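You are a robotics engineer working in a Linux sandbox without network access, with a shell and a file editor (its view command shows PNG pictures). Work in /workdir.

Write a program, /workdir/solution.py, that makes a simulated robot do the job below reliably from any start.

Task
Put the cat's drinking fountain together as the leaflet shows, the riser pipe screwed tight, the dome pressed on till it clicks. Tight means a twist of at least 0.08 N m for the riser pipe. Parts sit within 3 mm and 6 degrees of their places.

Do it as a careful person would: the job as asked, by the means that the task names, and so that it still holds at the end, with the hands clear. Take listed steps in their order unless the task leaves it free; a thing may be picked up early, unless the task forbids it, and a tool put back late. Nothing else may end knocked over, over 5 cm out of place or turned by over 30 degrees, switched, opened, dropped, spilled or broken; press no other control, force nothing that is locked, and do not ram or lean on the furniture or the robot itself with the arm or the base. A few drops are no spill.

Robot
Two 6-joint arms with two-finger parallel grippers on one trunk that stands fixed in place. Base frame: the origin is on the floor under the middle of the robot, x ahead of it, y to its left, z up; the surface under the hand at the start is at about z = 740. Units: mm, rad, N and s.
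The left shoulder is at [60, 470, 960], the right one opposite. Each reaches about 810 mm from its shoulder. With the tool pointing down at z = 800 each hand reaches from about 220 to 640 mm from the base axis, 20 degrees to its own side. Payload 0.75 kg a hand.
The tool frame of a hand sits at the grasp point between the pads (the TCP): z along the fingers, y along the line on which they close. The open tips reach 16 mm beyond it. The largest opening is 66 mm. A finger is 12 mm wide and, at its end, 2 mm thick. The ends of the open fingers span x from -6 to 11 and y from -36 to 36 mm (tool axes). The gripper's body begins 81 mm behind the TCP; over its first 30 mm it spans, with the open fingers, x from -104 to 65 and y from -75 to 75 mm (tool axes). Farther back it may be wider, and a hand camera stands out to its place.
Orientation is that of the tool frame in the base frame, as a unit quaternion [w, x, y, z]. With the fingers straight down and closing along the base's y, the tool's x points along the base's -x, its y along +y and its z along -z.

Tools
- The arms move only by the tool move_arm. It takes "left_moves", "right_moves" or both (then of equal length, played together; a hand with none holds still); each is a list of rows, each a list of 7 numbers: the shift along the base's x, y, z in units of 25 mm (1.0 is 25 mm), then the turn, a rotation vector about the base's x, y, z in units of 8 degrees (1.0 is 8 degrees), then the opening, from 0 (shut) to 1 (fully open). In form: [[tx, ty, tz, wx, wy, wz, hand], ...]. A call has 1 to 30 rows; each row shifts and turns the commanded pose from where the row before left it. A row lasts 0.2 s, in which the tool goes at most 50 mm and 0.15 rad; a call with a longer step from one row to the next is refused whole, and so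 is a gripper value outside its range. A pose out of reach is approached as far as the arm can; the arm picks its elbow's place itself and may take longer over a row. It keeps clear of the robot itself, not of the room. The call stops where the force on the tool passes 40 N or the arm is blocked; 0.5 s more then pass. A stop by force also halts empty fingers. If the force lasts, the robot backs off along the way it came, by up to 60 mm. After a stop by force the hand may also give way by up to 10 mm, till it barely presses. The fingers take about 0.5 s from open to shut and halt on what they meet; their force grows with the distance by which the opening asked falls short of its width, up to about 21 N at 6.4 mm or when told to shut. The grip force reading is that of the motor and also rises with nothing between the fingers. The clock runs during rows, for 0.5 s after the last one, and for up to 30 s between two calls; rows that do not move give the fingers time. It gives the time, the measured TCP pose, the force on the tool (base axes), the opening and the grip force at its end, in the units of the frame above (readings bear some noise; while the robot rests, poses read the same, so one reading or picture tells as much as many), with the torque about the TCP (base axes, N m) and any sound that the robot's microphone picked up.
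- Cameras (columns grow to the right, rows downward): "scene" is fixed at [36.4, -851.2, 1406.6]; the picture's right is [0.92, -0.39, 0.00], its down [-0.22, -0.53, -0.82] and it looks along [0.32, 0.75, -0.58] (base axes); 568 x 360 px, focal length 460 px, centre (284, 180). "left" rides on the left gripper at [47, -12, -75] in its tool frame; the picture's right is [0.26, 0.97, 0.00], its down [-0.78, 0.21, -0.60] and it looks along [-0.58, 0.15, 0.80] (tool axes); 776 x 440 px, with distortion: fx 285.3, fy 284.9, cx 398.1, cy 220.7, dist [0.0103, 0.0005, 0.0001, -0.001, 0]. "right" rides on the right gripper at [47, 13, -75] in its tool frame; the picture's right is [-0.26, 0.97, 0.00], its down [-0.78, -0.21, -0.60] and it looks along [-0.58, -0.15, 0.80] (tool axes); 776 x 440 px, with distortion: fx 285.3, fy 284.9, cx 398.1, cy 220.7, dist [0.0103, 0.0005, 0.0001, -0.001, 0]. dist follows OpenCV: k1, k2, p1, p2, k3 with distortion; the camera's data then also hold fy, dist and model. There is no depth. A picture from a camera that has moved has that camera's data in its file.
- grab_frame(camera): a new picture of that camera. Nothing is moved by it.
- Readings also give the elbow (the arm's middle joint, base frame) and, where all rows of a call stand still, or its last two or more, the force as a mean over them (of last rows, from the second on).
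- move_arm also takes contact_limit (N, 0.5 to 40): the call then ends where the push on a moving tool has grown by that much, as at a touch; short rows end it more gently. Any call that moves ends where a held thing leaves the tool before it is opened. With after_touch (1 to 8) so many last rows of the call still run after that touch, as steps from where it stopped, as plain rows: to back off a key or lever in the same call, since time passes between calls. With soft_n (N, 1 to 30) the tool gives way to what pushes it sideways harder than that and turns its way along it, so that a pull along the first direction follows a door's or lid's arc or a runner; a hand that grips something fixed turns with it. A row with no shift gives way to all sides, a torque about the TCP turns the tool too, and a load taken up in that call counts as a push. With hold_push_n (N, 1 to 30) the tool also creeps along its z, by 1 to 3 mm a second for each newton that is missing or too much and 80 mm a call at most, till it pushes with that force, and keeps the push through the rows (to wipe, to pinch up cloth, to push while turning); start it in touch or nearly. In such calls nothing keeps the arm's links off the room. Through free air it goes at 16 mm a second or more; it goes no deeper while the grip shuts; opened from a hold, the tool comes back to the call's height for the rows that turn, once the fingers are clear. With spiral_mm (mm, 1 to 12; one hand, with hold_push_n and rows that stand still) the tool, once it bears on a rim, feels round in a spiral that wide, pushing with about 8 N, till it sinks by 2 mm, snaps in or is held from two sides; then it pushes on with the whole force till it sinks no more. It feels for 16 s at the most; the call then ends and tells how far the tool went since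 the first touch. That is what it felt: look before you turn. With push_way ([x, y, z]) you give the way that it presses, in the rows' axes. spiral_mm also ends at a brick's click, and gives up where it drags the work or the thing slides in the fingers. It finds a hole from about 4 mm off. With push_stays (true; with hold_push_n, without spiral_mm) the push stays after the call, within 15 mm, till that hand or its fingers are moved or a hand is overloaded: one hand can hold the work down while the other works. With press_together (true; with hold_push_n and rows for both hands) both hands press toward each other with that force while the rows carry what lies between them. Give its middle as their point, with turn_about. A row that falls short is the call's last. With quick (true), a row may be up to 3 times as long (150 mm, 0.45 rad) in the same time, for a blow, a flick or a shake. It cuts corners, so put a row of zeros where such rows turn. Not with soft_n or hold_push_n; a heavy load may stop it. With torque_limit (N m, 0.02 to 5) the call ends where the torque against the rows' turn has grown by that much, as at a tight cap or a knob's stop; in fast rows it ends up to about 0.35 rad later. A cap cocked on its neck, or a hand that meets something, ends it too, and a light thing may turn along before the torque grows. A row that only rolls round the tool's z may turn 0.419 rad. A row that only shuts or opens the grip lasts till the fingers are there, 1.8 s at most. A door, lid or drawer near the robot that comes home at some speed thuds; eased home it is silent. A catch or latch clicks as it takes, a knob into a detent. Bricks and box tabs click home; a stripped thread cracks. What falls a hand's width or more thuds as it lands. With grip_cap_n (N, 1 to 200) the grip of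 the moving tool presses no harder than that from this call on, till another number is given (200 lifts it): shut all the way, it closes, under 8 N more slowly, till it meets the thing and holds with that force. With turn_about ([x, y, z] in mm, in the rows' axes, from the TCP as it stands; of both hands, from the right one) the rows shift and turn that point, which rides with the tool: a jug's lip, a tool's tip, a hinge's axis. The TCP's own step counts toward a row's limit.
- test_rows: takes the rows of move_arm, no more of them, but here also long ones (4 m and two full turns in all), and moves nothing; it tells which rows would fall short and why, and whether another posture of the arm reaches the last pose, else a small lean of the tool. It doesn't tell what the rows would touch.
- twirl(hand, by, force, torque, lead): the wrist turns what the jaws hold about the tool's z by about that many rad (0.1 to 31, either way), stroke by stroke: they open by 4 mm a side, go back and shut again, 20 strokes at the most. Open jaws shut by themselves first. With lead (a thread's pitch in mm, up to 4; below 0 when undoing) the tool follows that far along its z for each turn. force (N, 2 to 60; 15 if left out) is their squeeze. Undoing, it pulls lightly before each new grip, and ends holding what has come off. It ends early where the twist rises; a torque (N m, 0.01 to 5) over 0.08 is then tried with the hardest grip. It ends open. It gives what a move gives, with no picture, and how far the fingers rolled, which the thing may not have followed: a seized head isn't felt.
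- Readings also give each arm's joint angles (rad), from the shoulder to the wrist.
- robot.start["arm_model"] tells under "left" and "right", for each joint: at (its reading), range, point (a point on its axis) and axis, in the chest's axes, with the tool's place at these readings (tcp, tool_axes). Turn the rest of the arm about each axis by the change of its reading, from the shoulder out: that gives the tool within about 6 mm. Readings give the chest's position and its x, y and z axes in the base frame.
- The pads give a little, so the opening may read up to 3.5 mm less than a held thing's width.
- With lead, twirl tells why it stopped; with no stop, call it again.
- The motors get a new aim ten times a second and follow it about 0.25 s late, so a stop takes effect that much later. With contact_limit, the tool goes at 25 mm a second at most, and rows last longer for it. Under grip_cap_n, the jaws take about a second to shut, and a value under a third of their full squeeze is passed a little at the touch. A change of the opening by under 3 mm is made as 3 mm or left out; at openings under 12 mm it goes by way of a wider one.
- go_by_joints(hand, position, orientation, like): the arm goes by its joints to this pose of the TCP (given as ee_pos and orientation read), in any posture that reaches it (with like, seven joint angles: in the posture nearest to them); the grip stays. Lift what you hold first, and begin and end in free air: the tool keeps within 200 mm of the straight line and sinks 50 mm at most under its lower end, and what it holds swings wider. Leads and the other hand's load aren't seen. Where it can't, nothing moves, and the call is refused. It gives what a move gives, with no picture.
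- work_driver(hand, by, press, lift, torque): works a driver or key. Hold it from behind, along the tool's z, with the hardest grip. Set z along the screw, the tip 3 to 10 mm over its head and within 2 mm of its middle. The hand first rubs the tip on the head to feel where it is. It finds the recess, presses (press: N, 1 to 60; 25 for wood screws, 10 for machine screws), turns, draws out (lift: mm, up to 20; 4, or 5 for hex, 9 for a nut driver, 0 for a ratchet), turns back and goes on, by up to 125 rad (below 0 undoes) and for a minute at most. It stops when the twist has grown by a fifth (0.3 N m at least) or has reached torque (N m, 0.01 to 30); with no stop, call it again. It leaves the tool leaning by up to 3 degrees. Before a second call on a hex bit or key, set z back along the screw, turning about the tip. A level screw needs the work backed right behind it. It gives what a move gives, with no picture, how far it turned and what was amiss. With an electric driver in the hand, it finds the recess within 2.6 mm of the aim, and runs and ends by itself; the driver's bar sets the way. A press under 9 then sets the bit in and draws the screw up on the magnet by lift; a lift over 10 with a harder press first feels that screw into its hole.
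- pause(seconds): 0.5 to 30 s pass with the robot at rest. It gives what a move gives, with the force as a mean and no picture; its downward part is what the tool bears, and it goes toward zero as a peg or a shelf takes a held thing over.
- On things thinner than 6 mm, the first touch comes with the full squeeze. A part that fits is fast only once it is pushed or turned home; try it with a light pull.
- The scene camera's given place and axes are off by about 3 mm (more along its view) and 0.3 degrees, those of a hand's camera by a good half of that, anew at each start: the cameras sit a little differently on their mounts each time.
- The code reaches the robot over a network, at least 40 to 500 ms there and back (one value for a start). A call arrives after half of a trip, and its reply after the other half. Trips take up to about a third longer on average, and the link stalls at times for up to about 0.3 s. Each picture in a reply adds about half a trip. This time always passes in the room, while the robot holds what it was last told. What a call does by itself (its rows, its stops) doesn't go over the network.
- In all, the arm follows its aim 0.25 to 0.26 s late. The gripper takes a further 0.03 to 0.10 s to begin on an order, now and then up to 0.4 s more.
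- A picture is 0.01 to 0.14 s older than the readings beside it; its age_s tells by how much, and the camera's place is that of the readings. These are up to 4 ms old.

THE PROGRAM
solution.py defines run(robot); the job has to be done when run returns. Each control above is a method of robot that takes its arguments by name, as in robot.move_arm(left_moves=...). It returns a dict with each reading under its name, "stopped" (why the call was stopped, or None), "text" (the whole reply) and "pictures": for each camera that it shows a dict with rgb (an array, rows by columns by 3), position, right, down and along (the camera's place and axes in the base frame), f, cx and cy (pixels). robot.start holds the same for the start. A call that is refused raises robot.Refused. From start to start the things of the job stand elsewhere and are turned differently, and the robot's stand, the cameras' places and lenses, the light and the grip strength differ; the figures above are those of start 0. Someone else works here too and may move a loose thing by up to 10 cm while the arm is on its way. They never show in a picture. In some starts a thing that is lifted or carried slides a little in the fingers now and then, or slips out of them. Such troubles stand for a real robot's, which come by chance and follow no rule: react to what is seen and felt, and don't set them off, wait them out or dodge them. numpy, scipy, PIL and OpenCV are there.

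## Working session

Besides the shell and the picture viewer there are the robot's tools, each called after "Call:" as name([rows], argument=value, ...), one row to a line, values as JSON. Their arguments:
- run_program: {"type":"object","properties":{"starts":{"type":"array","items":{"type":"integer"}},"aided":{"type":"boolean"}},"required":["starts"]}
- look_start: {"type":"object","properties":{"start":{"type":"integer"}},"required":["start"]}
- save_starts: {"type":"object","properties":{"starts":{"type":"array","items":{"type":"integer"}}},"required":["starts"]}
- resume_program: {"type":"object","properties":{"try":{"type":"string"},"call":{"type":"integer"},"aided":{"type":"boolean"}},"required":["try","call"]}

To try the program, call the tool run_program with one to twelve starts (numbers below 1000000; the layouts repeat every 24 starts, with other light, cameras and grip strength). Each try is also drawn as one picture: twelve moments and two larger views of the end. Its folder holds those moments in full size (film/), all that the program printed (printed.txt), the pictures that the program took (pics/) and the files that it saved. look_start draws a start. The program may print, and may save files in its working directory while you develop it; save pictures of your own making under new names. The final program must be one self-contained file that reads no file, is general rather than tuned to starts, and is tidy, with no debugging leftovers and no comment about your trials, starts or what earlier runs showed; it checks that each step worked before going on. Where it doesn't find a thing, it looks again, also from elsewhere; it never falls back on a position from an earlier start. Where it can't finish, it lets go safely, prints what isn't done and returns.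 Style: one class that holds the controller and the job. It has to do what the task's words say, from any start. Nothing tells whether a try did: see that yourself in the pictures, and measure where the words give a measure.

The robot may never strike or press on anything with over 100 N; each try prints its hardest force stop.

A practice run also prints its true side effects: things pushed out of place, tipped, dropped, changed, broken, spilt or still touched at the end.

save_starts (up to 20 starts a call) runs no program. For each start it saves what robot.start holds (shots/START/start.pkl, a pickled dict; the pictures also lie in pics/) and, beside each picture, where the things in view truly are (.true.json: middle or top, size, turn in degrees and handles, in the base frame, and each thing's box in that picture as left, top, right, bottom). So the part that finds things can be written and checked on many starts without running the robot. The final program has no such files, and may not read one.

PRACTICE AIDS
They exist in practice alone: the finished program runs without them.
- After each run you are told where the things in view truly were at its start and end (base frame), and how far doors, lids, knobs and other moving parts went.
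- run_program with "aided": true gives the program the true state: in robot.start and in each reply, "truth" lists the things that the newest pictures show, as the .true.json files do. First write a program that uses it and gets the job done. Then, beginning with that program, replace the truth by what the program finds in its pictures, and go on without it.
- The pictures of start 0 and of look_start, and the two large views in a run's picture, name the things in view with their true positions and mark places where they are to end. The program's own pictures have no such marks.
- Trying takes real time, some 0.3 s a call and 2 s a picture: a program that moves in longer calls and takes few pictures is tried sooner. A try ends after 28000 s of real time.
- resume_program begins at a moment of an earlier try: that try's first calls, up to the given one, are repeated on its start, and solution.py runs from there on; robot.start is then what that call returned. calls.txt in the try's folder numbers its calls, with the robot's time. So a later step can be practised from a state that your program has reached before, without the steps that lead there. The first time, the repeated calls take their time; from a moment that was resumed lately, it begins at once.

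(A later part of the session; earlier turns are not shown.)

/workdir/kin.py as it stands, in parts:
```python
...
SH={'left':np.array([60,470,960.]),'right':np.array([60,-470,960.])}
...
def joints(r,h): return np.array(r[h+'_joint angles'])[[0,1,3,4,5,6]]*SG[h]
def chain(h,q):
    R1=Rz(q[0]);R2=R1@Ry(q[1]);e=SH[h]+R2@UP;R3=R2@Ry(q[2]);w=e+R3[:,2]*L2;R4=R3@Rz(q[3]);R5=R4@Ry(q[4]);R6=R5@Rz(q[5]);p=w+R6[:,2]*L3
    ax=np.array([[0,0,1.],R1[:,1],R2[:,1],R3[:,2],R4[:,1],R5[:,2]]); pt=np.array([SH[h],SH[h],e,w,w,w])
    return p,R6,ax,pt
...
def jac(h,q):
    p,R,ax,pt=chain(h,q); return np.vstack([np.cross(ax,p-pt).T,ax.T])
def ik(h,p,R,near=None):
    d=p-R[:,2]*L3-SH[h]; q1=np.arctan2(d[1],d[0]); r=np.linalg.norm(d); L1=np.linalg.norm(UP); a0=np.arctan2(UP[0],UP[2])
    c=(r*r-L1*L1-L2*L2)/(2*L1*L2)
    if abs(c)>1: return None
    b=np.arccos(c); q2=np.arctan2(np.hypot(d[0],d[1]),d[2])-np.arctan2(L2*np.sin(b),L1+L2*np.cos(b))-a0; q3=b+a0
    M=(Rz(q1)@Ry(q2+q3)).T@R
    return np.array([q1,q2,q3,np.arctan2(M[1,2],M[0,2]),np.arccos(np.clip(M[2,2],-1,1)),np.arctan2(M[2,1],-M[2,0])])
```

View /workdir/start0/pics/000_scene.png

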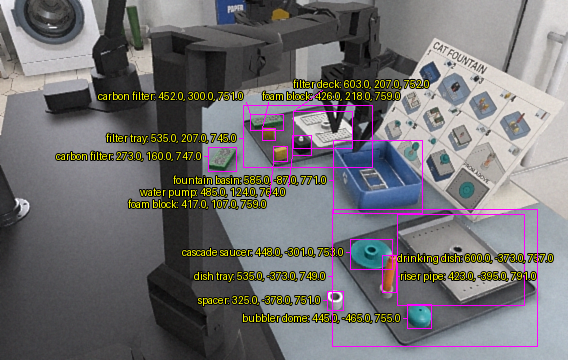

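View /workdir/start0/pics/000_left.png

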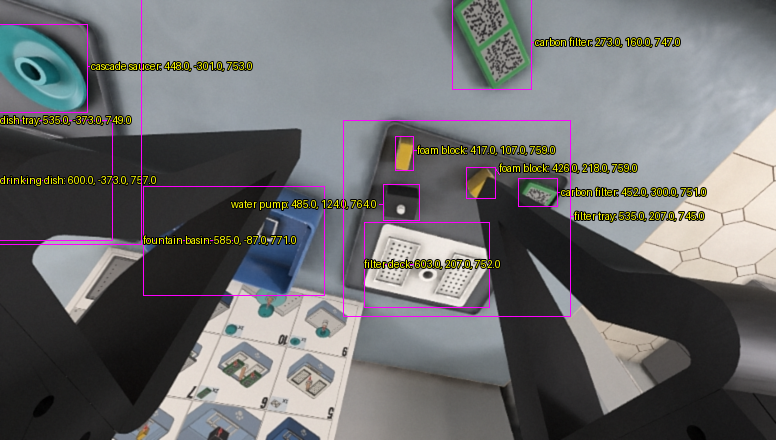

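View /workdir/start0/pics/000_right.png

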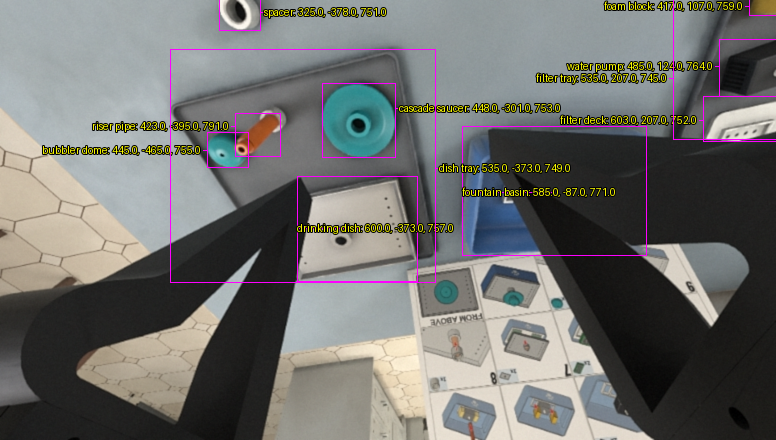

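```bash
cd /workdir; cat solution.py; cat t4.py t5.py data.py; cat summ.txt | head -80; cat shots/0/pics/000_scene.true.json | head -60
```

```text
import numpy as np, time, pickle
from scipy.spatial.transform import Rotation as Rot
DOWN = np.diag([-1.,1,-1])
SH={'left':np.array([60,470,960.]),'right':np.array([60,-470,960.])}
def qmat(q): return Rot.from_quat([q[1],q[2],q[3],q[0]]).as_matrix()
def rz(a): return Rot.from_euler('z',a,degrees=True).as_matrix()
def ori(yaw=0,pitch=0,roll=0):
    return rz(yaw)@Rot.from_euler('y',-pitch,degrees=True).as_matrix()@rz(roll)@DOWN
def reach(h,p,R): return np.linalg.norm(np.array(p)-200*R[:,2]-SH[h])
class C:
    def __init__(s,robot):
        s.r=robot; s.last=robot.start
        s.cmd={h:(np.array(s.last[h+'_ee_pos'],float),qmat(s.last[h+'_orientation'])) for h in ('left','right')}
        s.log=[]
    def go(s,h,p,R,g=1.0,step=35.,**kw):
        p0,R0=s.cmd[h]; d=np.array(p,float)-p0; w=Rot.from_matrix(R@R0.T).as_rotvec()
        if reach(h,p,R)>598: print('too far',h,p,reach(h,p,R)); return False
        n=int(max(1,np.ceil(np.linalg.norm(d)/step),np.ceil(np.linalg.norm(w)/0.13)))
        rows=[list(d/n/25)+list(np.degrees(w)/n/8)+[g]]*n
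        s.last=s.r.move_arm(**{h+'_moves':rows},**kw)
        s.cmd[h]=(np.array(p,float),R)
        e=np.array(s.last[h+'_ee_pos'])-p; er=np.degrees(Rot.from_matrix(qmat(s.last[h+'_orientation'])@R.T).as_rotvec())
        print(h,np.round(p),'reach %.0f'%reach(h,p,R),'err',e.round(1),er.round(1),s.last['stopped'],s.last[h+'_contact_force'],s.last['clock'])
        return True
    def pic(s,h):
        r=s.r.grab_frame(camera=h)
        r['reading']=s.last
        s.log.append(r)
def run(robot):
    c=C(robot); rng=np.random.default_rng(1); log=[]
    H=('left','right')
    def both(T,g=1.0,step=35.):
        n=1; D={}
        for h in H:
            p0,R0=c.cmd[h]; p,R=T[h]; d=np.array(p,float)-p0; w=Rot.from_matrix(R@R0.T).as_rotvec(); D[h]=(d,w)
            n=max(n,int(max(np.ceil(np.linalg.norm(d)/step),np.ceil(np.linalg.norm(w)/0.13))))
        rows={h+'_moves':[list(D[h][0]/n/25)+list(np.degrees(D[h][1])/n/8)+[g]]*n for h in H}
        c.last=robot.move_arm(**rows)
        for h in H: c.cmd[h]=(np.array(T[h][0],float),T[h][1])
        r={k:v for k,v in c.last.items()}; r['cmd']=dict(c.cmd); log.append(r)
        if 'reach' in r['text'] or r['stopped']: print(len(log),r['stopped'],[x for x in r['text'].split('\n') if 'reach' in x])
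    def pics():
        log[-1]['pics']={h:robot.grab_frame(camera=h)['pictures'][h] for h in H}
    M=np.array([1,-1,1.])
    def sym(p,yaw,pitch=0,roll=0): return {'left':(np.array(p,float),ori(-yaw,pitch,-roll)),'right':(np.array(p,float)*M,ori(yaw,pitch,roll))}
    for g in (1,.6,.3,0,1):
        both(sym([330,200,900],0),g); both(sym([330,200,900],0),g); pics()
    p=np.array([330,150,820.])
    both(sym(p,0))
    for ax in (2,0,1):
        for s in [1]*6+[-1]*10+[1]*4:
            p[ax]+=2.0*s; both(sym(p,0))
    r=robot.pause(seconds=3); r['cmd']=dict(c.cmd); log.append(r)
    both(sym([400,250,950],0))
    for k in range(26):
        while True:
            p=np.array([rng.uniform(330,580),rng.uniform(160,380),rng.uniform(880,960)]); yaw=rng.uniform(-35,35); T=sym(p,yaw,rng.choice([0,0,0,-8,10,20]))
            if 330<reach('left',*T['left'])<585: break
        both(T); pics()
    both(sym([330,250,950],0))
    pickle.dump(log,open('log.pkl','wb'))
from data import *
from kin import *
from scipy.optimize import least_squares
np.set_printoptions(precision=1,suppress=True,linewidth=200)
V=pickle.load(open('located.pkl','rb'))
def grav(h,q):
    p,R,ax,pt=chain(h,q); e,w=pt[2],pt[3]
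    ms=[(0.8,.3*SH[h]+.7*e,2),(0.85,.45*e+.55*w,4),(0.9,w+R[:,2]*85-R[:,0]*10,6)]
    return np.array([sum(np.cross(c-pt[i],[0,0,-9.8*m])@ax[i] for m,c,n in ms if i<n+(1 if n==2 and 0 else 0)) for i in range(6)])/1000
for s in (0,6):
  for h in ('left','right'):
    vs=[v for v in V[22:] if v['hand']==h and v['start']==s and v['good']>.6]
    Q=[ik(h,v['Th'][:3,3],v['Th'][:3,:3]) for v in vs]; Q=[joints(v['reading'],h) for v in vs]; G=[grav(h,q) for q in Q]
    mount=np.mean([inv(pose(*fk(h,q)))@v['T0'] for q,v in zip(Q,vs)],0); mount[:3,:3]=Rot.from_matrix(mount[:3,:3]).as_matrix()
    def res(x,mode,raw=False):
        out=[]
        for v,q,g in zip(vs,Q,G):
            dq=x[:6]/1000
            if mode>0: dq=dq+x[12:18]/1000*g
            if mode>1: dq=dq+x[18:24]/1000*np.tanh(g/.03)
            Tt=pose(*fk(h,q+dq))@nudge(mount,x[6:12]*[1,1,1,.001,.001,.001])
            T=Tt@inv(pose(*fk(h,q))@mount)@v['T0']
            P=pose(R=None,p=(0,0,250)); out.append(np.r_[diff(v['T'],T)[:3],diff(v['T'],T)[3:]*1000,diff(v['T']@P,T@P)[:3]])
        out=np.array(out)
        if raw: return out
        return np.r_[(out*[.5,.5,.7,.15,.15,.15,1,1,1]).ravel(),x[:6]/40,x[6:9]/1.5,x[9:12]/3,x[12:]/20]
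    for mode in (0,1,2):
        r=least_squares(res,np.zeros(24),args=(mode,),loss='soft_l1'); E=res(r.x,mode,True)
        print(s,h,len(vs),mode,'off',r.x[:6],'mount',r.x[6:12],'flex',r.x[12:18],'play',r.x[18:],'\n      rms',np.sqrt((E**2).mean(0)),'med',np.median(np.abs(E),0))
print(np.array(G)[:6])
import pickle
from kin import *
from scipy.optimize import least_squares
np.set_printoptions(precision=1,suppress=True,linewidth=200)
def grav(h,q):
    p,R,ax,pt=chain(h,q); e,w=pt[2],pt[3]
    ms=[(0.8,.3*SH[h]+.7*e,2),(0.85,.45*e+.55*w,4),(0.9,w+R[:,2]*85-R[:,0]*10,6)]
    return np.array([sum(np.cross(c-pt[i],[0,0,-9.8*m])@ax[i] for m,c,n in ms if i<n) for i in range(6)])/1000
for s in (0,6):
  L=[r for r in pickle.load(open(f'runs/007_start{s}/log.pkl','rb'))]
  for h in ('left','right'):
    Q=np.array([joints(r,h) for r in L]); G=np.array([grav(h,q) for q in Q])
    def cs(x):
        return np.array([ik(h,r['cmd'][h][0]+x[:3],r['cmd'][h][1]@Rot.from_rotvec(x[3:6]/1000).as_matrix()) for r in L])
    def res(x):
        C=cs(x)+G*x[12:18]/1000; d=(x[6:12]+np.abs(G)*x[18:24])/1000
        pred=np.clip(Q[:-1],C[1:]-d[1:],C[1:]+d[1:]); return (Q[1:]-pred)*1000
    r=least_squares(lambda x:np.r_[res(x).ravel(),x[12:]*.3],np.r_[np.zeros(6),4,10,8,3,2,4,np.zeros(12)],loss='soft_l1',f_scale=2)
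    E=res(r.x); print(s,h,'off',r.x[:6],'band',r.x[6:12],'sag',r.x[12:18],'band/load',r.x[18:],'\n  small',E[10:70].std(0),'big',E[71:].std(0))
    if s==0 and h=='left' or s==6 and h=='right':
        C=cs(r.x)+G*r.x[12:18]/1000
        for i in range(72,84): print('    ',(C[i]-C[i-1])*1000,(C[i]-Q[i])*1000,G[i])
        A=np.c_[(C-Q)[10:71]*1000,np.ones(61)]; W=np.array([np.r_[x[h+'_contact_force'],x[h+'_wrist_torque']] for x in L[10:71]])
        J=jac(h,Q[40]); Jv=J[:3]/1000
        T=W[:,:3]@Jv[:,:3]; B=np.linalg.lstsq(A,T,rcond=None)[0]; print(np.round(B.T*1000),(T-A@B).std(0)*1000)
import pickle
from shapes import *
from kin import qmat
def views006():
    L=pickle.load(open('runs/006_start0/log.pkl','rb')); out=[]
    for l in L:
        h=list(l['pictures'])[0]; out.append(mk(l['pictures'][h],l['reading'],h))
    return out
def mk(p,r,h):
    v=mkview(p); v['hand']=h; v['reading']=r; v['Th']=pose(r[h+'_ee_pos'],qmat(r[h+'_orientation'])); v['mount']=inv(v['Th'])@v['T']; v['T0']=v['T'].copy(); v['gap']=r[h+'_finger_gap']; return v
def views007(s):
    L=pickle.load(open(f'runs/007_start{s}/log.pkl','rb'))
    return [mk(r['pics'][h],r,h) for r in L[8:] if 'pics' in r for h in ('left','right')]
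def truth(s):
    import json; th={}
    for c in ['scene','left','right']:
        for t in json.load(open(f'shots/{s%24}/pics/000_{c}.true.json'))['things']:
            if t['name'] in NAMES: th[(t['name'],tuple(t['centre']))]=(NAMES[t['name']],truepose(t))
    return list(th.values())
def occl(v,margin=3.): return lambda Tc: fingers(Tc@inv(v['mount']),v['gap'],margin)
--- 0 [344.4, 76.9, 1027.4] [400.6, -254.6, 1011.1] [  36.4 -851.2 1406.6] 460.0 [-0.0, 0.0, 960.2]
    bubbler dome [445.0, -465.0, 755.0] [40.0, 40.0, 22.0] -90.0 0 [744.0, 766.0]
    carbon filter [273.0, 160.0, 747.0] [45.0, 90.0, 15.0] 143.0 0 [740.0, 755.0]
    carbon filter [452.0, 300.0, 751.0] [45.0, 90.0, 15.0] -93.0 0 [744.0, 759.0]
    cascade saucer [448.0, -301.0, 753.0] [84.0, 84.0, 18.0] -90.0 0 [744.0, 762.0]
    dish tray [535.0, -373.0, 749.0] [260.0, 300.0, 19.0] -90.0 0 [740.0, 759.0]
    drinking dish [600.0, -373.0, 757.0] [200.0, 150.0, 26.0] -90.0 0 [744.0, 770.0]
    filter deck [603.0, 207.0, 752.0] [189.0, 139.0, 17.0] -90.0 0 [744.0, 761.0]
    filter tray [535.0, 207.0, 745.0] [260.0, 300.0, 11.0] -90.0 0 [740.0, 751.0]
    foam block [417.0, 107.0, 759.0] [16.0, 34.0, 30.0] -84.0 0 [744.0, 774.0]
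    foam block [426.0, 218.0, 759.0] [16.0, 34.0, 30.0] 63.0 0 [744.0, 774.0]
    fountain basin [585.0, -87.0, 771.0] [200.0, 150.0, 62.0] 80.0 0 [740.0, 802.0]
    riser pipe [423.0, -395.0, 791.0] [16.0, 16.0, 95.0] -90.0 0 [744.0, 839.0]
    spacer [325.0, -378.0, 751.0] [27.0, 26.0, 22.0] 77.0 0 [740.0, 762.0]
    water pump [485.0, 124.0, 764.0] [44.0, 36.0, 41.0] -82.0 0 [744.0, 785.0]
--- 1 [317.7, 157.2, 1056.9] [321.9, -145.7, 1003.8] [ 191.  -763.6 1434.8] 414.1 [-0.1, -0.2, 960.1]
    bubbler dome [502.0, -429.0, 755.0] [40.0, 40.0, 22.0] -92.0 0 [744.0, 766.0]
    carbon filter [502.0, 273.0, 751.0] [45.0, 90.0, 15.0] -87.0 0 [744.0, 759.0]
    carbon filter [502.0, 350.0, 751.0] [45.0, 90.0, 15.0] -93.0 0 [744.0, 759.0]
    cascade saucer [511.0, -265.0, 753.0] [84.0, 84.0, 18.0] -92.0 0 [744.0, 762.0]
    dish tray [596.0, -340.0, 749.0] [260.0, 300.0, 19.0] -92.0 0 [740.0, 759.0]
    drinking dish [660.0, -343.0, 757.0] [200.0, 150.0, 26.0] -92.0 0 [744.0, 770.0]
    filter deck [653.0, 257.0, 752.0] [189.0, 139.0, 17.0] -90.0 0 [744.0, 761.0]
    filter tray [585.0, 257.0, 745.0] [260.0, 300.0, 11.0] -90.0 0 [740.0, 751.0]
    foam block [323.0, 194.0, 755.0] [16.0, 34.0, 30.0] -2.0 0 [740.0, 770.0]
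    foam block [467.0, 157.0, 759.0] [16.0, 34.0, 30.0] -84.0 0 [744.0, 774.0]
    fountain basin [538.0, -28.0, 771.0] [200.0, 150.0, 62.0] -173.0 0 [740.0, 802.0]
    riser pipe [483.0, -358.0, 791.0] [16.0, 16.0, 95.0] -92.0 0 [744.0, 839.0]
    spacer [353.0, -323.0, 751.0] [27.0, 26.0, 22.0] 94.0 0 [740.0, 762.0]
    water pump [535.0, 174.0, 764.0] [44.0, 36.0, 41.0] -82.0 0 [744.0, 785.0]
--- 2 [371.2, 192.6, 1024.7] [280.0, -69.2, 1049.9] [ 277.5 -661.4 1525.6] 387.2 [0.1, -0.0, 960.1]
    bubbler dome [495.0, -365.0, 755.0] [40.0, 40.0, 22.0] -90.0 0 [744.0, 766.0]
    carbon filter [502.0, 323.0, 751.0] [45.0, 90.0, 15.0] -87.0 0 [744.0, 759.0]
    carbon filter [502.0, 400.0, 751.0] [45.0, 90.0, 15.0] -93.0 0 [744.0, 759.0]
    cascade saucer [498.0, -201.0, 753.0] [84.0, 84.0, 18.0] -90.0 0 [744.0, 762.0]
    drinking dish [650.0, -273.0, 757.0] [200.0, 150.0, 26.0] -90.0 0 [744.0, 770.0]
    filter deck [653.0, 307.0, 752.0] [189.0, 139.0, 17.0] -90.0 0 [744.0, 761.0]
    filter tray [585.0, 307.0, 745.0] [260.0, 300.0, 11.0] -90.0 0 [740.0, 751.0]
    foam block [404.0, 260.0, 755.0] [16.0, 34.0, 30.0] -45.0 0 [740.0, 770.0]
    foam block [467.0, 207.0, 759.0] [16.0, 34.0, 30.0] -84.0 0 [744.0, 774.0]
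    fountain basin [604.0, 37.0, 771.0] [200.0, 150.0, 62.0] 157.0 0 [740.0, 802.0]
    riser pipe [473.0, -295.0, 791.0] [16.0, 16.0, 95.0] -90.0 0 [744.0, 839.0]
    spacer [516.0, -294.0, 755.0] [27.0, 26.0, 22.0] 95.0 0 [744.0, 766.0]
    water pump [535.0, 224.0, 764.0] [44.0, 36.0, 41.0] -82.0 0 [744.0, 785.0]
--- 3 [275.8, 87.5, 1078.8] [330.6, -123.4, 1044.0] [ 146.8 -841.9 1405.3] 430.4 [0.0, 0.0, 959.9]
    bubbler dome [445.0, -465.0, 755.0] [40.0, 40.0, 22.0] -90.0 0 [744.0, 766.0]
    carbon filter [445.0, 297.0, 751.0] [45.0, 90.0, 15.0] -88.0 0 [744.0, 759.0]
    carbon filter [452.0, 221.0, 751.0] [45.0, 90.0, 15.0] -82.0 0 [744.0, 759.0]
    cascade saucer [448.0, -301.0, 753.0] [84.0, 84.0, 18.0] -90.0 0 [744.0, 762.0]
    dish tray [535.0, -373.0, 749.0] [260.0, 300.0, 19.0] -90.0 0 [740.0, 759.0]
    drinking dish [600.0, -373.0, 757.0] [200.0, 150.0, 26.0] -90.0 0 [744.0, 770.0]
    filter deck [604.0, 219.0, 752.0] [189.0, 139.0, 17.0] -85.0 0 [744.0, 761.0]
    filter tray [536.0, 212.0, 745.0] [260.0, 300.0, 11.0] -85.0 0 [740.0, 751.0]
    foam block [423.0, 152.0, 759.0] [16.0, 34.0, 30.0] -91.0 0 [744.0, 774.0]
    foam block [427.0, 102.0, 759.0] [16.0, 34.0, 30.0] -79.0 0 [744.0, 774.0]
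    fountain basin [580.0, -70.0, 771.0] [200.0, 150.0, 62.0] -76.0 0 [740.0, 802.0]
    riser pipe [423.0, -395.0, 791.0] [16.0, 16.0, 95.0] -90.0 0 [744.0, 839.0]
    spacer [483.0, -403.0, 755.0] [27.0, 26.0, 22.0] -90.0 0 [744.0, 766.0]
    water pump [494.0, 125.0, 764.0] [44.0, 36.0, 41.0] -77.0 0 [744.0, 785.0]
--- 4 [387.8, 154.5, 962.0] [302.5, -182.9, 1080.6] [ 235.8 -764.7 1563.5] 446.2 [0.1, -0.2, 960.1]
    bubbler dome [495.0, -465.0, 755.0] [40.0, 40.0, 22.0] -90.0 0 [744.0, 766.0]
    carbon filter [359.0, 166.0, 747.0] [45.0, 90.0, 15.0] -19.0 0 [740.0, 755.0]
    carbon filter [502.0, 300.0, 751.0] [45.0, 90.0, 15.0] -93.0 0 [744.0, 759.0]
    cascade saucer [498.0, -301.0, 753.0] [84.0, 84.0, 18.0] -90.0 0 [744.0, 762.0]
    drinking dish [650.0, -373.0, 757.0] [200.0, 150.0, 26.0] -90.0 0 [744.0, 770.0]
    filter deck [653.0, 207.0, 752.0] [189.0, 139.0, 17.0] -90.0 0 [744.0, 761.0]
    filter tray [585.0, 207.0, 745.0] [260.0, 300.0, 11.0] -90.0 0 [740.0, 751.0]
    foam block [467.0, 107.0, 759.0] [16.0, 34.0, 30.0] -84.0 0 [744.0, 774.0]
    foam block [521.0, 249.0, 759.0] [16.0, 34.0, 30.0] 106.0 0 [744.0, 774.0]
    fountain basin [587.0, -96.0, 771.0] [200.0, 150.0, 62.0] 0.0 0 [740.0, 802.0]
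    riser pipe [473.0, -395.0, 791.0] [16.0, 16.0, 95.0] -90.0 0 [744.0, 839.0]
    spacer [533.0, -403.0, 755.0] [27.0, 26.0, 22.0] -90.0 0 [744.0, 766.0]
    water pump [535.0, 124.0, 764.0] [44.0, 36.0, 41.0] -82.0 0 [744.0, 785.0]
--- 5 [364.6, 203.7, 1029.5] [330.5, -124.7, 1014.7] [ 334.7 -751.4 1500. ] 376.8 [0.1, -0.0, 959.9]
    bubbler dome [445.0, -415.0, 755.0] [40.0, 40.0, 22.0] -90.0 0 [744.0, 766.0]
    carbon filter [442.0, 347.0, 751.0] [45.0, 90.0, 15.0] 78.0 0 [744.0, 759.0]
    carbon filter [452.0, 273.0, 751.0] [45.0, 90.0, 15.0] -87.0 0 [744.0, 759.0]
    cascade saucer [448.0, -251.0, 753.0] [84.0, 84.0, 18.0] -90.0 0 [744.0, 762.0]
    dish tray [535.0, -323.0, 749.0] [260.0, 300.0, 19.0] -90.0 0 [740.0, 759.0]
    drinking dish [600.0, -323.0, 757.0] [200.0, 150.0, 26.0] -90.0 0 [744.0, 770.0]
{"time_s": 0.0, "things": [{"name": "fountain basin", "centre": [585.0, -87.0, 771.0], "size": [200.0, 150.0, 62.0], "yaw": 80.0, "tilt": 0, "foot_top_z": [740.0, 802.0], "box": [333, 140, 422, 213]}, {"name": "water pump", "centre": [485.0, 124.0, 764.0], "size": [44.0, 36.0, 41.0], "yaw": -82.0, "tilt": 0, "foot_top_z": [744.0, 785.0], "box": [292, 135, 311, 155]}, {"name": "foam block", "centre": [426.0, 218.0, 759.0], "size": [16.0, 34.0, 30.0], "yaw": 63.0, "tilt": 0, "foot_top_z": [744.0, 774.0], "box": [262, 128, 275, 140]}, {"name": "foam block", "centre": [417.0, 107.0, 759.0], "size": [16.0, 34.0, 30.0], "yaw": -84.0, "tilt": 0, "foot_top_z": [744.0, 774.0], "box": [273, 146, 287, 161]}, {"name": "filter deck", "centre": [603.0, 207.0, 752.0], "size": [189.0, 139.0, 17.0], "yaw": -90.0, "tilt": 0, "foot_top_z": [744.0, 761.0], "box": [293, 111, 352, 148]}, {"name": "carbon filter", "centre": [452.0, 300.0, 751.0], "size": [45.0, 90.0, 15.0], "yaw":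 -93.0, "tilt": 0, "foot_top_z": [744.0, 759.0], "box": [250, 114, 283, 130]}, {"name": "carbon filter", "centre": [273.0, 160.0, 747.0], "size": [45.0, 90.0, 15.0], "yaw": 143.0, "tilt": 0, "foot_top_z": [740.0, 755.0], "box": [208, 147, 236, 171]}, {"name": "drinking dish", "centre": [600.0, -373.0, 757.0], "size": [200.0, 150.0, 26.0], "yaw": -90.0, "tilt": 0, "foot_top_z": [744.0, 770.0], "box": [397, 214, 524, 305]}, {"name": "spacer", "centre": [325.0, -378.0, 751.0], "size": [27.0, 26.0, 22.0], "yaw": 77.0, "tilt": 0, "foot_top_z": [740.0, 762.0], "box": [327, 291, 343, 310]}, {"name": "cascade saucer", "centre": [448.0, -301.0, 753.0], "size": [84.0, 84.0, 18.0], "yaw": -90.0, "tilt": 0, "foot_top_z": [744.0, 762.0], "box": [350, 239, 392, 269]}, {"name": "riser pipe", "centre": [423.0, -395.0, 791.0], "size": [16.0, 16.0, 95.0], "yaw": -90.0, "tilt": 0, "foot_top_z": [744.0, 839.0], "box": [382, 255, 396, 292]}, {"name": "bubbler dome", "centre": [445.0, -465.0, 755.0], "size": [40.0, 40.0, 22.0], "yaw": -90.0, "tilt": 0, "foot_top_z": [744.0, 766.0], "box": [407, 304, 431, 328]}, {"name": "dish tray", "centre": [535.0, -373.0, 749.0], "size": [260.0, 300.0, 19.0], "yaw": -90.0, "tilt": 0, "foot_top_z": [740.0, 759.0], "box": [332, 209, 537, 346]}, {"name": "filter tray", "centre": [535.0, 207.0, 745.0], "size": [260.0, 300.0, 11.0], "yaw": -90.0, "tilt": 0, "foot_top_z": [740.0, 751.0], "box": [243, 105, 372, 167]}]}
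```

```bash
cd /workdir; cat > t7.py <<'E'
import pickle
from kin import *
from scipy.optimize import least_squares
np.set_printoptions(precision=2,suppress=True,linewidth=200)
def grav(h,q):
    p,R,ax,pt=chain(h,q); e,w=pt[2],pt[3]
    ms=[(0.8,.3*SH[h]+.7*e,2),(0.85,.45*e+.55*w,4),(0.9,w+R[:,2]*85-R[:,0]*10,6)]
    return np.array([sum(np.cross(c-pt[i],[0,0,-9.8*m])@ax[i] for m,c,n in ms if i<n) for i in range(6)])/1000
for s in (0,6):
  L=[r for r in pickle.load(open(f'runs/007_start{s}/log.pkl','rb'))]
  for h in ('left','right'):
    Q=np.array([joints(r,h) for r in L]); G=np.array([grav(h,q) for q in Q])
    TAU=np.array([jac(h,q).T@np.r_[np.array(r[h+'_contact_force'])/1000,r[h+'_wrist_torque']] for q,r in zip(Q,L)])
    def cs(x):
        return np.array([ik(h,r['cmd'][h][0]+x[:3],r['cmd'][h][1]@Rot.from_rotvec(x[3:6]/1000).as_matrix()) for r in L])
    def res(x):
        return (cs(x)-Q)*1000+G*x[12:18]+TAU*x[6:12]
    r=least_squares(lambda x:np.r_[res(x).ravel(),x[12:]*.3],np.r_[np.zeros(6),4,10,8,3,2,4,np.zeros(6)],loss='soft_l1',f_scale=2)
    E=res(r.x); print(s,h,'off',r.x[:6],'compl',r.x[6:12],'sag',r.x[12:18],'\n  small',E[10:70].std(0),'big',E[71:].std(0),'tau rms',TAU.std(0))
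    if s==0 and h=='left':
        C=cs(r.x)
        for i in list(range(10,32))+list(range(72,80)): print('    ',(Q[i]-Q[i-1])*1000,(C[i]-Q[i])*1000,TAU[i])
print(L[20]['text']); print(L[70]['text']); print([k for k in L[20]])
E
OMP_NUM_THREADS=1 python3 t7.py; grep -E "^---|basin|tray" summ.txt | awk '{ if ($1=="---") printf "\n%s ", $2; else printf "%s %s %s %s %s | ", $2,$3,$4,$9,"" }'; echo; grep -E "^---|740.0, 7" summ.txt | grep -v -E "basin|tray" | awk '{ if ($1=="---") printf "\n%s ", $2; else printf "%s %s %s %s %s | ", $1,$2,$3,$4,"" }'
```

```text
0 left off [ -0.4    0.17   9.03  17.94 -12.21  -0.12] compl [ 6.4  -1.67  4.22  1.05 -1.81 72.31] sag [-0.    2.11  2.16  5.08 23.07 -0.04] 
  small [3.13 8.3  2.71 0.61 2.39 1.66] big [ 3.53 13.23  6.49  4.47  5.6   5.5 ] tau rms [0.23 0.61 1.87 0.13 1.16 0.06]
     [ -82.  227.  -52.    1. -176.  -83.] [ -2.33  -4.39 -14.77  -0.87  -5.83  -0.69] [0.2  0.64 2.27 0.08 1.28 0.03]
     [-2.  2. -7.  2.  4. -2.] [ -0.33 -10.34  -9.29  -2.86  -4.36   1.29] [0.24 0.68 2.02 0.1  0.99 0.04]
     [ 0.  0. -2.  0.  3.  0.] [ -0.33 -14.26  -8.86  -2.84  -1.87   1.27] [0.21 0.51 2.03 0.07 1.05 0.03]
     [ 0.  0.  0. -2.  5.  0.] [ -0.33 -18.16 -10.47  -0.83  -1.37   1.25] [0.38 0.95 1.45 0.18 0.57 0.01]
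     [0. 0. 0. 0. 2. 0.] [ -0.33 -22.02 -12.12  -0.82   2.15   1.24] [-0.38  1.24  0.96 -0.11  0.1  -0.  ]
     [ 0.  0. -1. -1.  5.  0.] [ -0.33 -25.86 -12.81   0.19   2.68   1.22] [-0.23  1.26  0.61 -0.03 -0.16 -0.  ]
     [ 0. -4.  0.  0.  7.  0.] [ -0.33 -25.66 -14.55   0.2    1.23   1.2 ] [-0.1   1.68  0.95 -0.09 -0.06 -0.05]
     [ 0.  0.  0.  0. -3.  0.] [ -0.33 -21.86 -12.81   0.19  -1.32   1.22] [-0.35  1.08 -0.09 -0.11 -0.4  -0.  ]
     [ 0.  0.  0.  0. -4.  0.] [ -0.33 -18.02 -11.12   0.18  -2.85   1.24] [-0.17  0.66  0.38 -0.04  0.07 -0.03]
     [ 0.  0.  0.  0. -5.  0.] [ -0.33 -14.16  -9.47   0.17  -3.37   1.25] [ 0.03  0.19  0.07  0.03  0.05 -0.02]
     [ 0.  0.  0.  0. -5.  0.] [ -0.33 -10.26  -7.86   0.16  -3.87   1.27] [-0.28 -0.01  0.03 -0.12  0.08 -0.04]
     [ 0.  0.  0.  0. -5.  0.] [-0.33 -6.34 -6.29  0.14 -4.36  1.29] [-0.17 -0.23  0.2  -0.01  0.29  0.02]
     [ 0.  0.  0.  0. -6.  0.] [-0.33 -2.39 -4.77  0.13 -3.83  1.31] [ 0.4  -0.73 -0.23  0.11  0.17 -0.06]
     [ 0.  4.  0.  0. -5.  0.] [-0.33 -2.41 -3.29  0.12 -4.29  1.33] [ 0.15 -0.46  0.08  0.05  0.27 -0.01]
     [ 0.  3.  0.  0. -5.  0.] [-0.33 -1.4  -1.85  0.11 -4.73  1.35] [ 0.14 -0.69 -0.56  0.04 -0.03 -0.  ]
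     [ 0.  5.  0.  0. -7.  0.] [-0.33 -2.36 -0.46  0.09 -3.16  1.38] [ 0.04 -1.05 -0.47  0.06  0.13  0.01]
     [ 0.  4.  0.  0. -4.  0.] [-0.33 -2.3   0.89  0.08 -4.58  1.4 ] [ 0.01 -0.73 -0.29  0.02  0.15 -0.02]
     [0. 0. 1. 0. 2. 0.] [-0.33 -6.36 -1.46  0.09 -1.16  1.38] [ 0.23 -0.41 -0.21  0.1  -0.07 -0.03]
     [0. 0. 0. 0. 4. 0.] [ -0.33 -10.4   -2.85   0.11   0.27   1.35] [-0.02 -0.11 -0.73 -0.06 -0.48 -0.05]
     [0. 0. 0. 0. 5. 0.] [ -0.33 -14.41  -4.29   0.12   0.71   1.33] [-0.16 -0.18 -0.63 -0.03 -0.4  -0.02]
     [0. 0. 0. 0. 2. 0.] [ -0.33 -18.39  -5.77   0.13   4.17   1.31] [ 0.15  0.22 -0.57  0.04 -0.53 -0.02]
     [0. 0. 0. 0. 3. 2.] [  3.35 -15.02 -11.62   0.04   3.66   3.05] [-0.05  0.18  0.49 -0.03  0.18 -0.06]
     [ 299. -223. -126.   -6.  368.  297.] [  3.72 -25.62  -6.8    0.08  -6.94   6.23] [-0.1   1.55  1.27 -0.06  0.1  -0.08]
     [ 333.   66.   63.  -15. -143.  888.] [  3.     3.38   1.67   0.76 -16.5    6.29] [ 0.16 -0.79 -0.77  0.08 -0.11 -0.02]
     [ -75.  -45.   26.    3.   21. -553.] [ -4.79 -27.04   8.94   5.39  -5.67 -14.94] [ 0.44  0.   -2.09  0.28 -1.48  0.09]
     [-155. -276.  314.    9.  -47. -435.] [ -5.35 -24.27   9.33   5.06  -4.26  -7.38] [ 0.01 -0.13 -1.96 -0.03 -1.14  0.02]
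     [-124.  227. -160.  141. -191. -110.] [ -5.14   1.15 -20.24   9.62  -3.67 -10.63] [-0.2   0.63  2.14 -0.2   1.16 -0.  ]
     [ -70.   26. -222. -124.  318. -145.] [ -1.18  -4.88 -19.29  -5.88   6.08  -5.3 ] [0.3  0.31 1.89 0.23 1.13 0.05]
     [ 483.  421. -656.  -19.  250.  796.] [ -0.45 -10.2  -16.57  -2.24   0.91   2.19] [-0.08  0.93  3.    0.    2.22 -0.04]
     [-492. -322.  462.    2. -145. -511.] [ -3.79 -28.2    4.56   5.08  -3.39 -12.69] [-0.06  0.08 -2.35  0.05 -1.82  0.08]
0 right off [  0.1    0.32   7.22  -8.14 -16.91   1.49] compl [ 9.92  3.32  4.31 -1.92 -0.99 63.23] sag [ 0.    1.96  1.8   3.99  1.92 -0.01] 
  small [3.75 7.78 2.97 0.33 2.22 1.64] big [ 4.39 13.76  7.95  3.61  6.6   5.01] tau rms [0.28 0.68 1.71 0.14 1.07 0.07]
6 left off [ -0.23   0.07   7.45  17.44 -14.82   3.04] compl [11.66  2.26  4.54 -0.52 -1.92 75.9 ] sag [ 0.    1.96  1.71 13.61  6.55  0.17] 
  small [4.2  7.95 3.41 0.87 2.23 2.38] big [ 5.71 13.53  5.97  4.44  5.22  5.61] tau rms [0.27 0.63 1.74 0.14 1.07 0.06]
6 right off [  0.16  -0.14   8.88 -17.83 -16.07  -0.39] compl [ 5.95  0.93  4.29 -0.8  -1.28 73.56] sag [ 0.    2.51  1.98 20.71  9.21  0.07] 
  small [3.16 8.18 2.47 0.68 2.22 1.88] big [ 4.57 13.44  5.85  4.17  5.03  6.2 ] tau rms [0.25 0.58 1.69 0.14 1.08 0.07]
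clock: 23.0
left_ee_pos: [328.8, 154.2, 826.1]
left_orientation: [0.002, 0.0, 1.0, -0.002]
left_contact_force: [-1.9, 2.2, 2.1]
left_wrist_torque: [0.06, 0.07, 0.0]
left_finger_gap: 66.1
left_grip_force: 0.0
left_joint angles: [0.866, 0.419, 0.0, 1.812, 0.002, 0.906, 0.864]
left_elbow: [173.9, 336.0, 1210.2]
right_ee_pos: [327.5, -153.4, 826.5]
right_orientation: [0.002, -0.001, 1.0, 0.002]
right_contact_force: [-1.4, -1.3, 0.8]
right_wrist_torque: [0.0, 0.03, 0.02]
right_finger_gap: 65.8
right_grip_force: 0.1
right_joint angles: [0.869, 0.417, 0.0, 1.812, 0.0, 0.908, 0.867]
right_elbow: [174.1, -334.9, 1210.0]
left joints allow a turn about the tool's z of: [3.84, -2.094]
right joints allow a turn about the tool's z of: [2.094, -3.84]
chest position: [0.0, 0.0, 959.9]
chest axes: [[1.0, 0.0, 0.0], [0.0, 1.0, 0.0], [0.0, 0.0, 1.0]]
clock: 66.1
left_ee_pos: [326.9, 150.3, 818.6]
left_orientation: [0.001, 0.002, 1.0, -0.001]
left_contact_force: [3.5, -4.8, -0.5]
left_wrist_torque: [0.01, 0.03, 0.08]
left_finger_gap: 66.1
left_grip_force: 0.1
left_joint angles: [0.874, 0.44, 0.0, 1.805, 0.0, 0.895, 0.871]
left_elbow: [177.1, 329.8, 1206.1]
right_ee_pos: [326.3, -151.5, 818.9]
right_orientation: [0.001, 0.001, 1.0, 0.0]
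right_contact_force: [2.5, 5.0, -1.6]
right_wrist_torque: [-0.08, 0.08, -0.1]
right_finger_gap: 65.8
right_grip_force: 0.0
right_joint angles: [0.874, 0.438, 0.0, 1.81, -0.002, 0.894, 0.878]
right_elbow: [176.1, -331.0, 1206.9]
left joints allow a turn about the tool's z of: [3.84, -2.094]
right joints allow a turn about the tool's z of: [2.094, -3.84]
chest position: [0.0, 0.0, 959.9]
chest axes: [[1.0, 0.0, 0.0], [0.0, 1.0, 0.0], [0.0, 0.0, 1.0]]
['stopped', 'text', 'clock', 'left_ee_pos', 'left_orientation', 'left_contact_force', 'left_wrist_torque', 'left_finger_gap', 'left_grip_force', 'left_joint angles', 'left_elbow', 'right_ee_pos', 'right_orientation', 'right_contact_force', 'right_wrist_torque', 'right_finger_gap', 'right_grip_force', 'right_joint angles', 'right_elbow', "left joints allow a turn about the tool's z of", "right joints allow a turn about the tool's z of", 'chest position', 'chest axes', 'truth', 'pictures', 'cmd']

0 tray [535.0, -373.0, -90.0  | tray [535.0, 207.0, -90.0  | basin [585.0, -87.0, 80.0  | 
1 tray [596.0, -340.0, -92.0  | tray [585.0, 257.0, -90.0  | basin [538.0, -28.0, -173.0  | 
2 tray [585.0, 307.0, -90.0  | basin [604.0, 37.0, 157.0  | 
3 tray [535.0, -373.0, -90.0  | tray [536.0, 212.0, -85.0  | basin [580.0, -70.0, -76.0  | 
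4 tray [585.0, 207.0, -90.0  | basin [587.0, -96.0, 0.0  | 
5 tray [535.0, -323.0, -90.0  | tray [535.0, 257.0, -90.0  | basin [550.0, -3.0, -91.0  | 
6 tray [535.0, -323.0, -90.0  | tray [535.0, 257.0, -90.0  | basin [482.0, 11.0, 0.0  | 
7 tray [535.0, 207.0, -90.0  | basin [506.0, -53.0, -100.0  | 
8 tray [535.0, -373.0, -90.0  | tray [535.0, 207.0, -90.0  | basin [561.0, -57.0, 153.0  | 
9 tray [535.0, -373.0, -90.0  | tray [535.0, 207.0, -90.0  | basin [530.0, -67.0, -88.0  | 
10 tray [535.0, -373.0, -90.0  | tray [535.0, 207.0, -90.0  | basin [559.0, -69.0, 107.0  | 
11 tray [535.0, -273.0, -90.0  | tray [535.0, 307.0, -90.0  | basin [555.0, 20.0, 53.0  | 
12 tray [585.0, -373.0, -90.0  | tray [585.0, 207.0, -90.0  | basin [590.0, -81.0, -112.0  | 
13 tray [585.0, -223.0, -90.0  | tray [585.0, 357.0, -90.0  | basin [595.0, 98.0, -97.0  | 
14 tray [535.0, -373.0, -90.0  | tray [537.0, 207.0, -87.0  | basin [553.0, -74.0, -110.0  | 
15 tray [535.0, -273.0, -90.0  | tray [535.0, 307.0, -90.0  | basin [522.0, 12.0, -177.0  | 
16 tray [543.0, -288.0, -93.0  | basin [521.0, 12.0, 82.0  | 
17 tray [535.0, -373.0, -90.0  | tray [535.0, 207.0, -90.0  | basin [542.0, -70.0, 176.0  | 
18 tray [535.0, -273.0, -90.0  | tray [535.0, 307.0, -90.0  | basin [535.0, 17.0, 83.0  | 
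19 tray [535.0, 207.0, -90.0  | basin [531.0, -96.0, -97.0  | 
20 tray [545.0, -385.0, -93.0  | tray [528.0, 206.0, -91.0  | basin [526.0, -66.0, -77.0  | 
21 tray [535.0, -173.0, -90.0  | tray [536.0, 386.0, -89.0  | basin [568.0, 107.0, -155.0  | 
22 tray [535.0, 175.0, -90.0  | basin [552.0, -64.0, -6.0  | 
23 tray [542.0, -284.0, -89.0  | tray [535.0, 307.0, -90.0  | basin [528.0, 27.0, 103.0  | 

0 carbon filter [273.0, 160.0,  | spacer [325.0, -378.0, 751.0]  | 
1 foam block [323.0, 194.0,  | spacer [353.0, -323.0, 751.0]  | 
2 foam block [404.0, 260.0,  | 
3 
4 carbon filter [359.0, 166.0,  | 
5 foam block [335.0, 217.0,  | 
6 foam block [329.0, 179.0,  | spacer [222.0, -290.0, 751.0]  | 
7 foam block [308.0, 199.0,  | 
8 foam block [287.0, 161.0,  | spacer [369.0, -402.0, 751.0]  | 
9 foam block [318.0, 170.0,  | 
10 foam block [280.0, 159.0,  | 
11 carbon filter [278.0, 253.0,  | carbon filter [343.0, 397.0,  | 
12 foam block [404.0, 217.0,  | 
13 foam block [350.0, 322.0,  | 
14 foam block [279.0, 172.0,  | 
15 carbon filter [370.0, 467.0,  | foam block [311.0, 284.0,  | 
16 foam block [281.0, 257.0,  | spacer [254.0, -240.0, 751.0]  | 
17 foam block [324.0, 205.0,  | 
18 foam block [362.0, 320.0,  | 
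19 carbon filter [295.0, 149.0,  | 
20 spacer [251.0, -370.0, 751.0]  | 
21 foam block [347.0, 363.0,  | 
22 foam block [287.0, 167.0,  | spacer [249.0, -404.0, 751.0]  | 
23 foam block [323.0, 281.0,  | 
```

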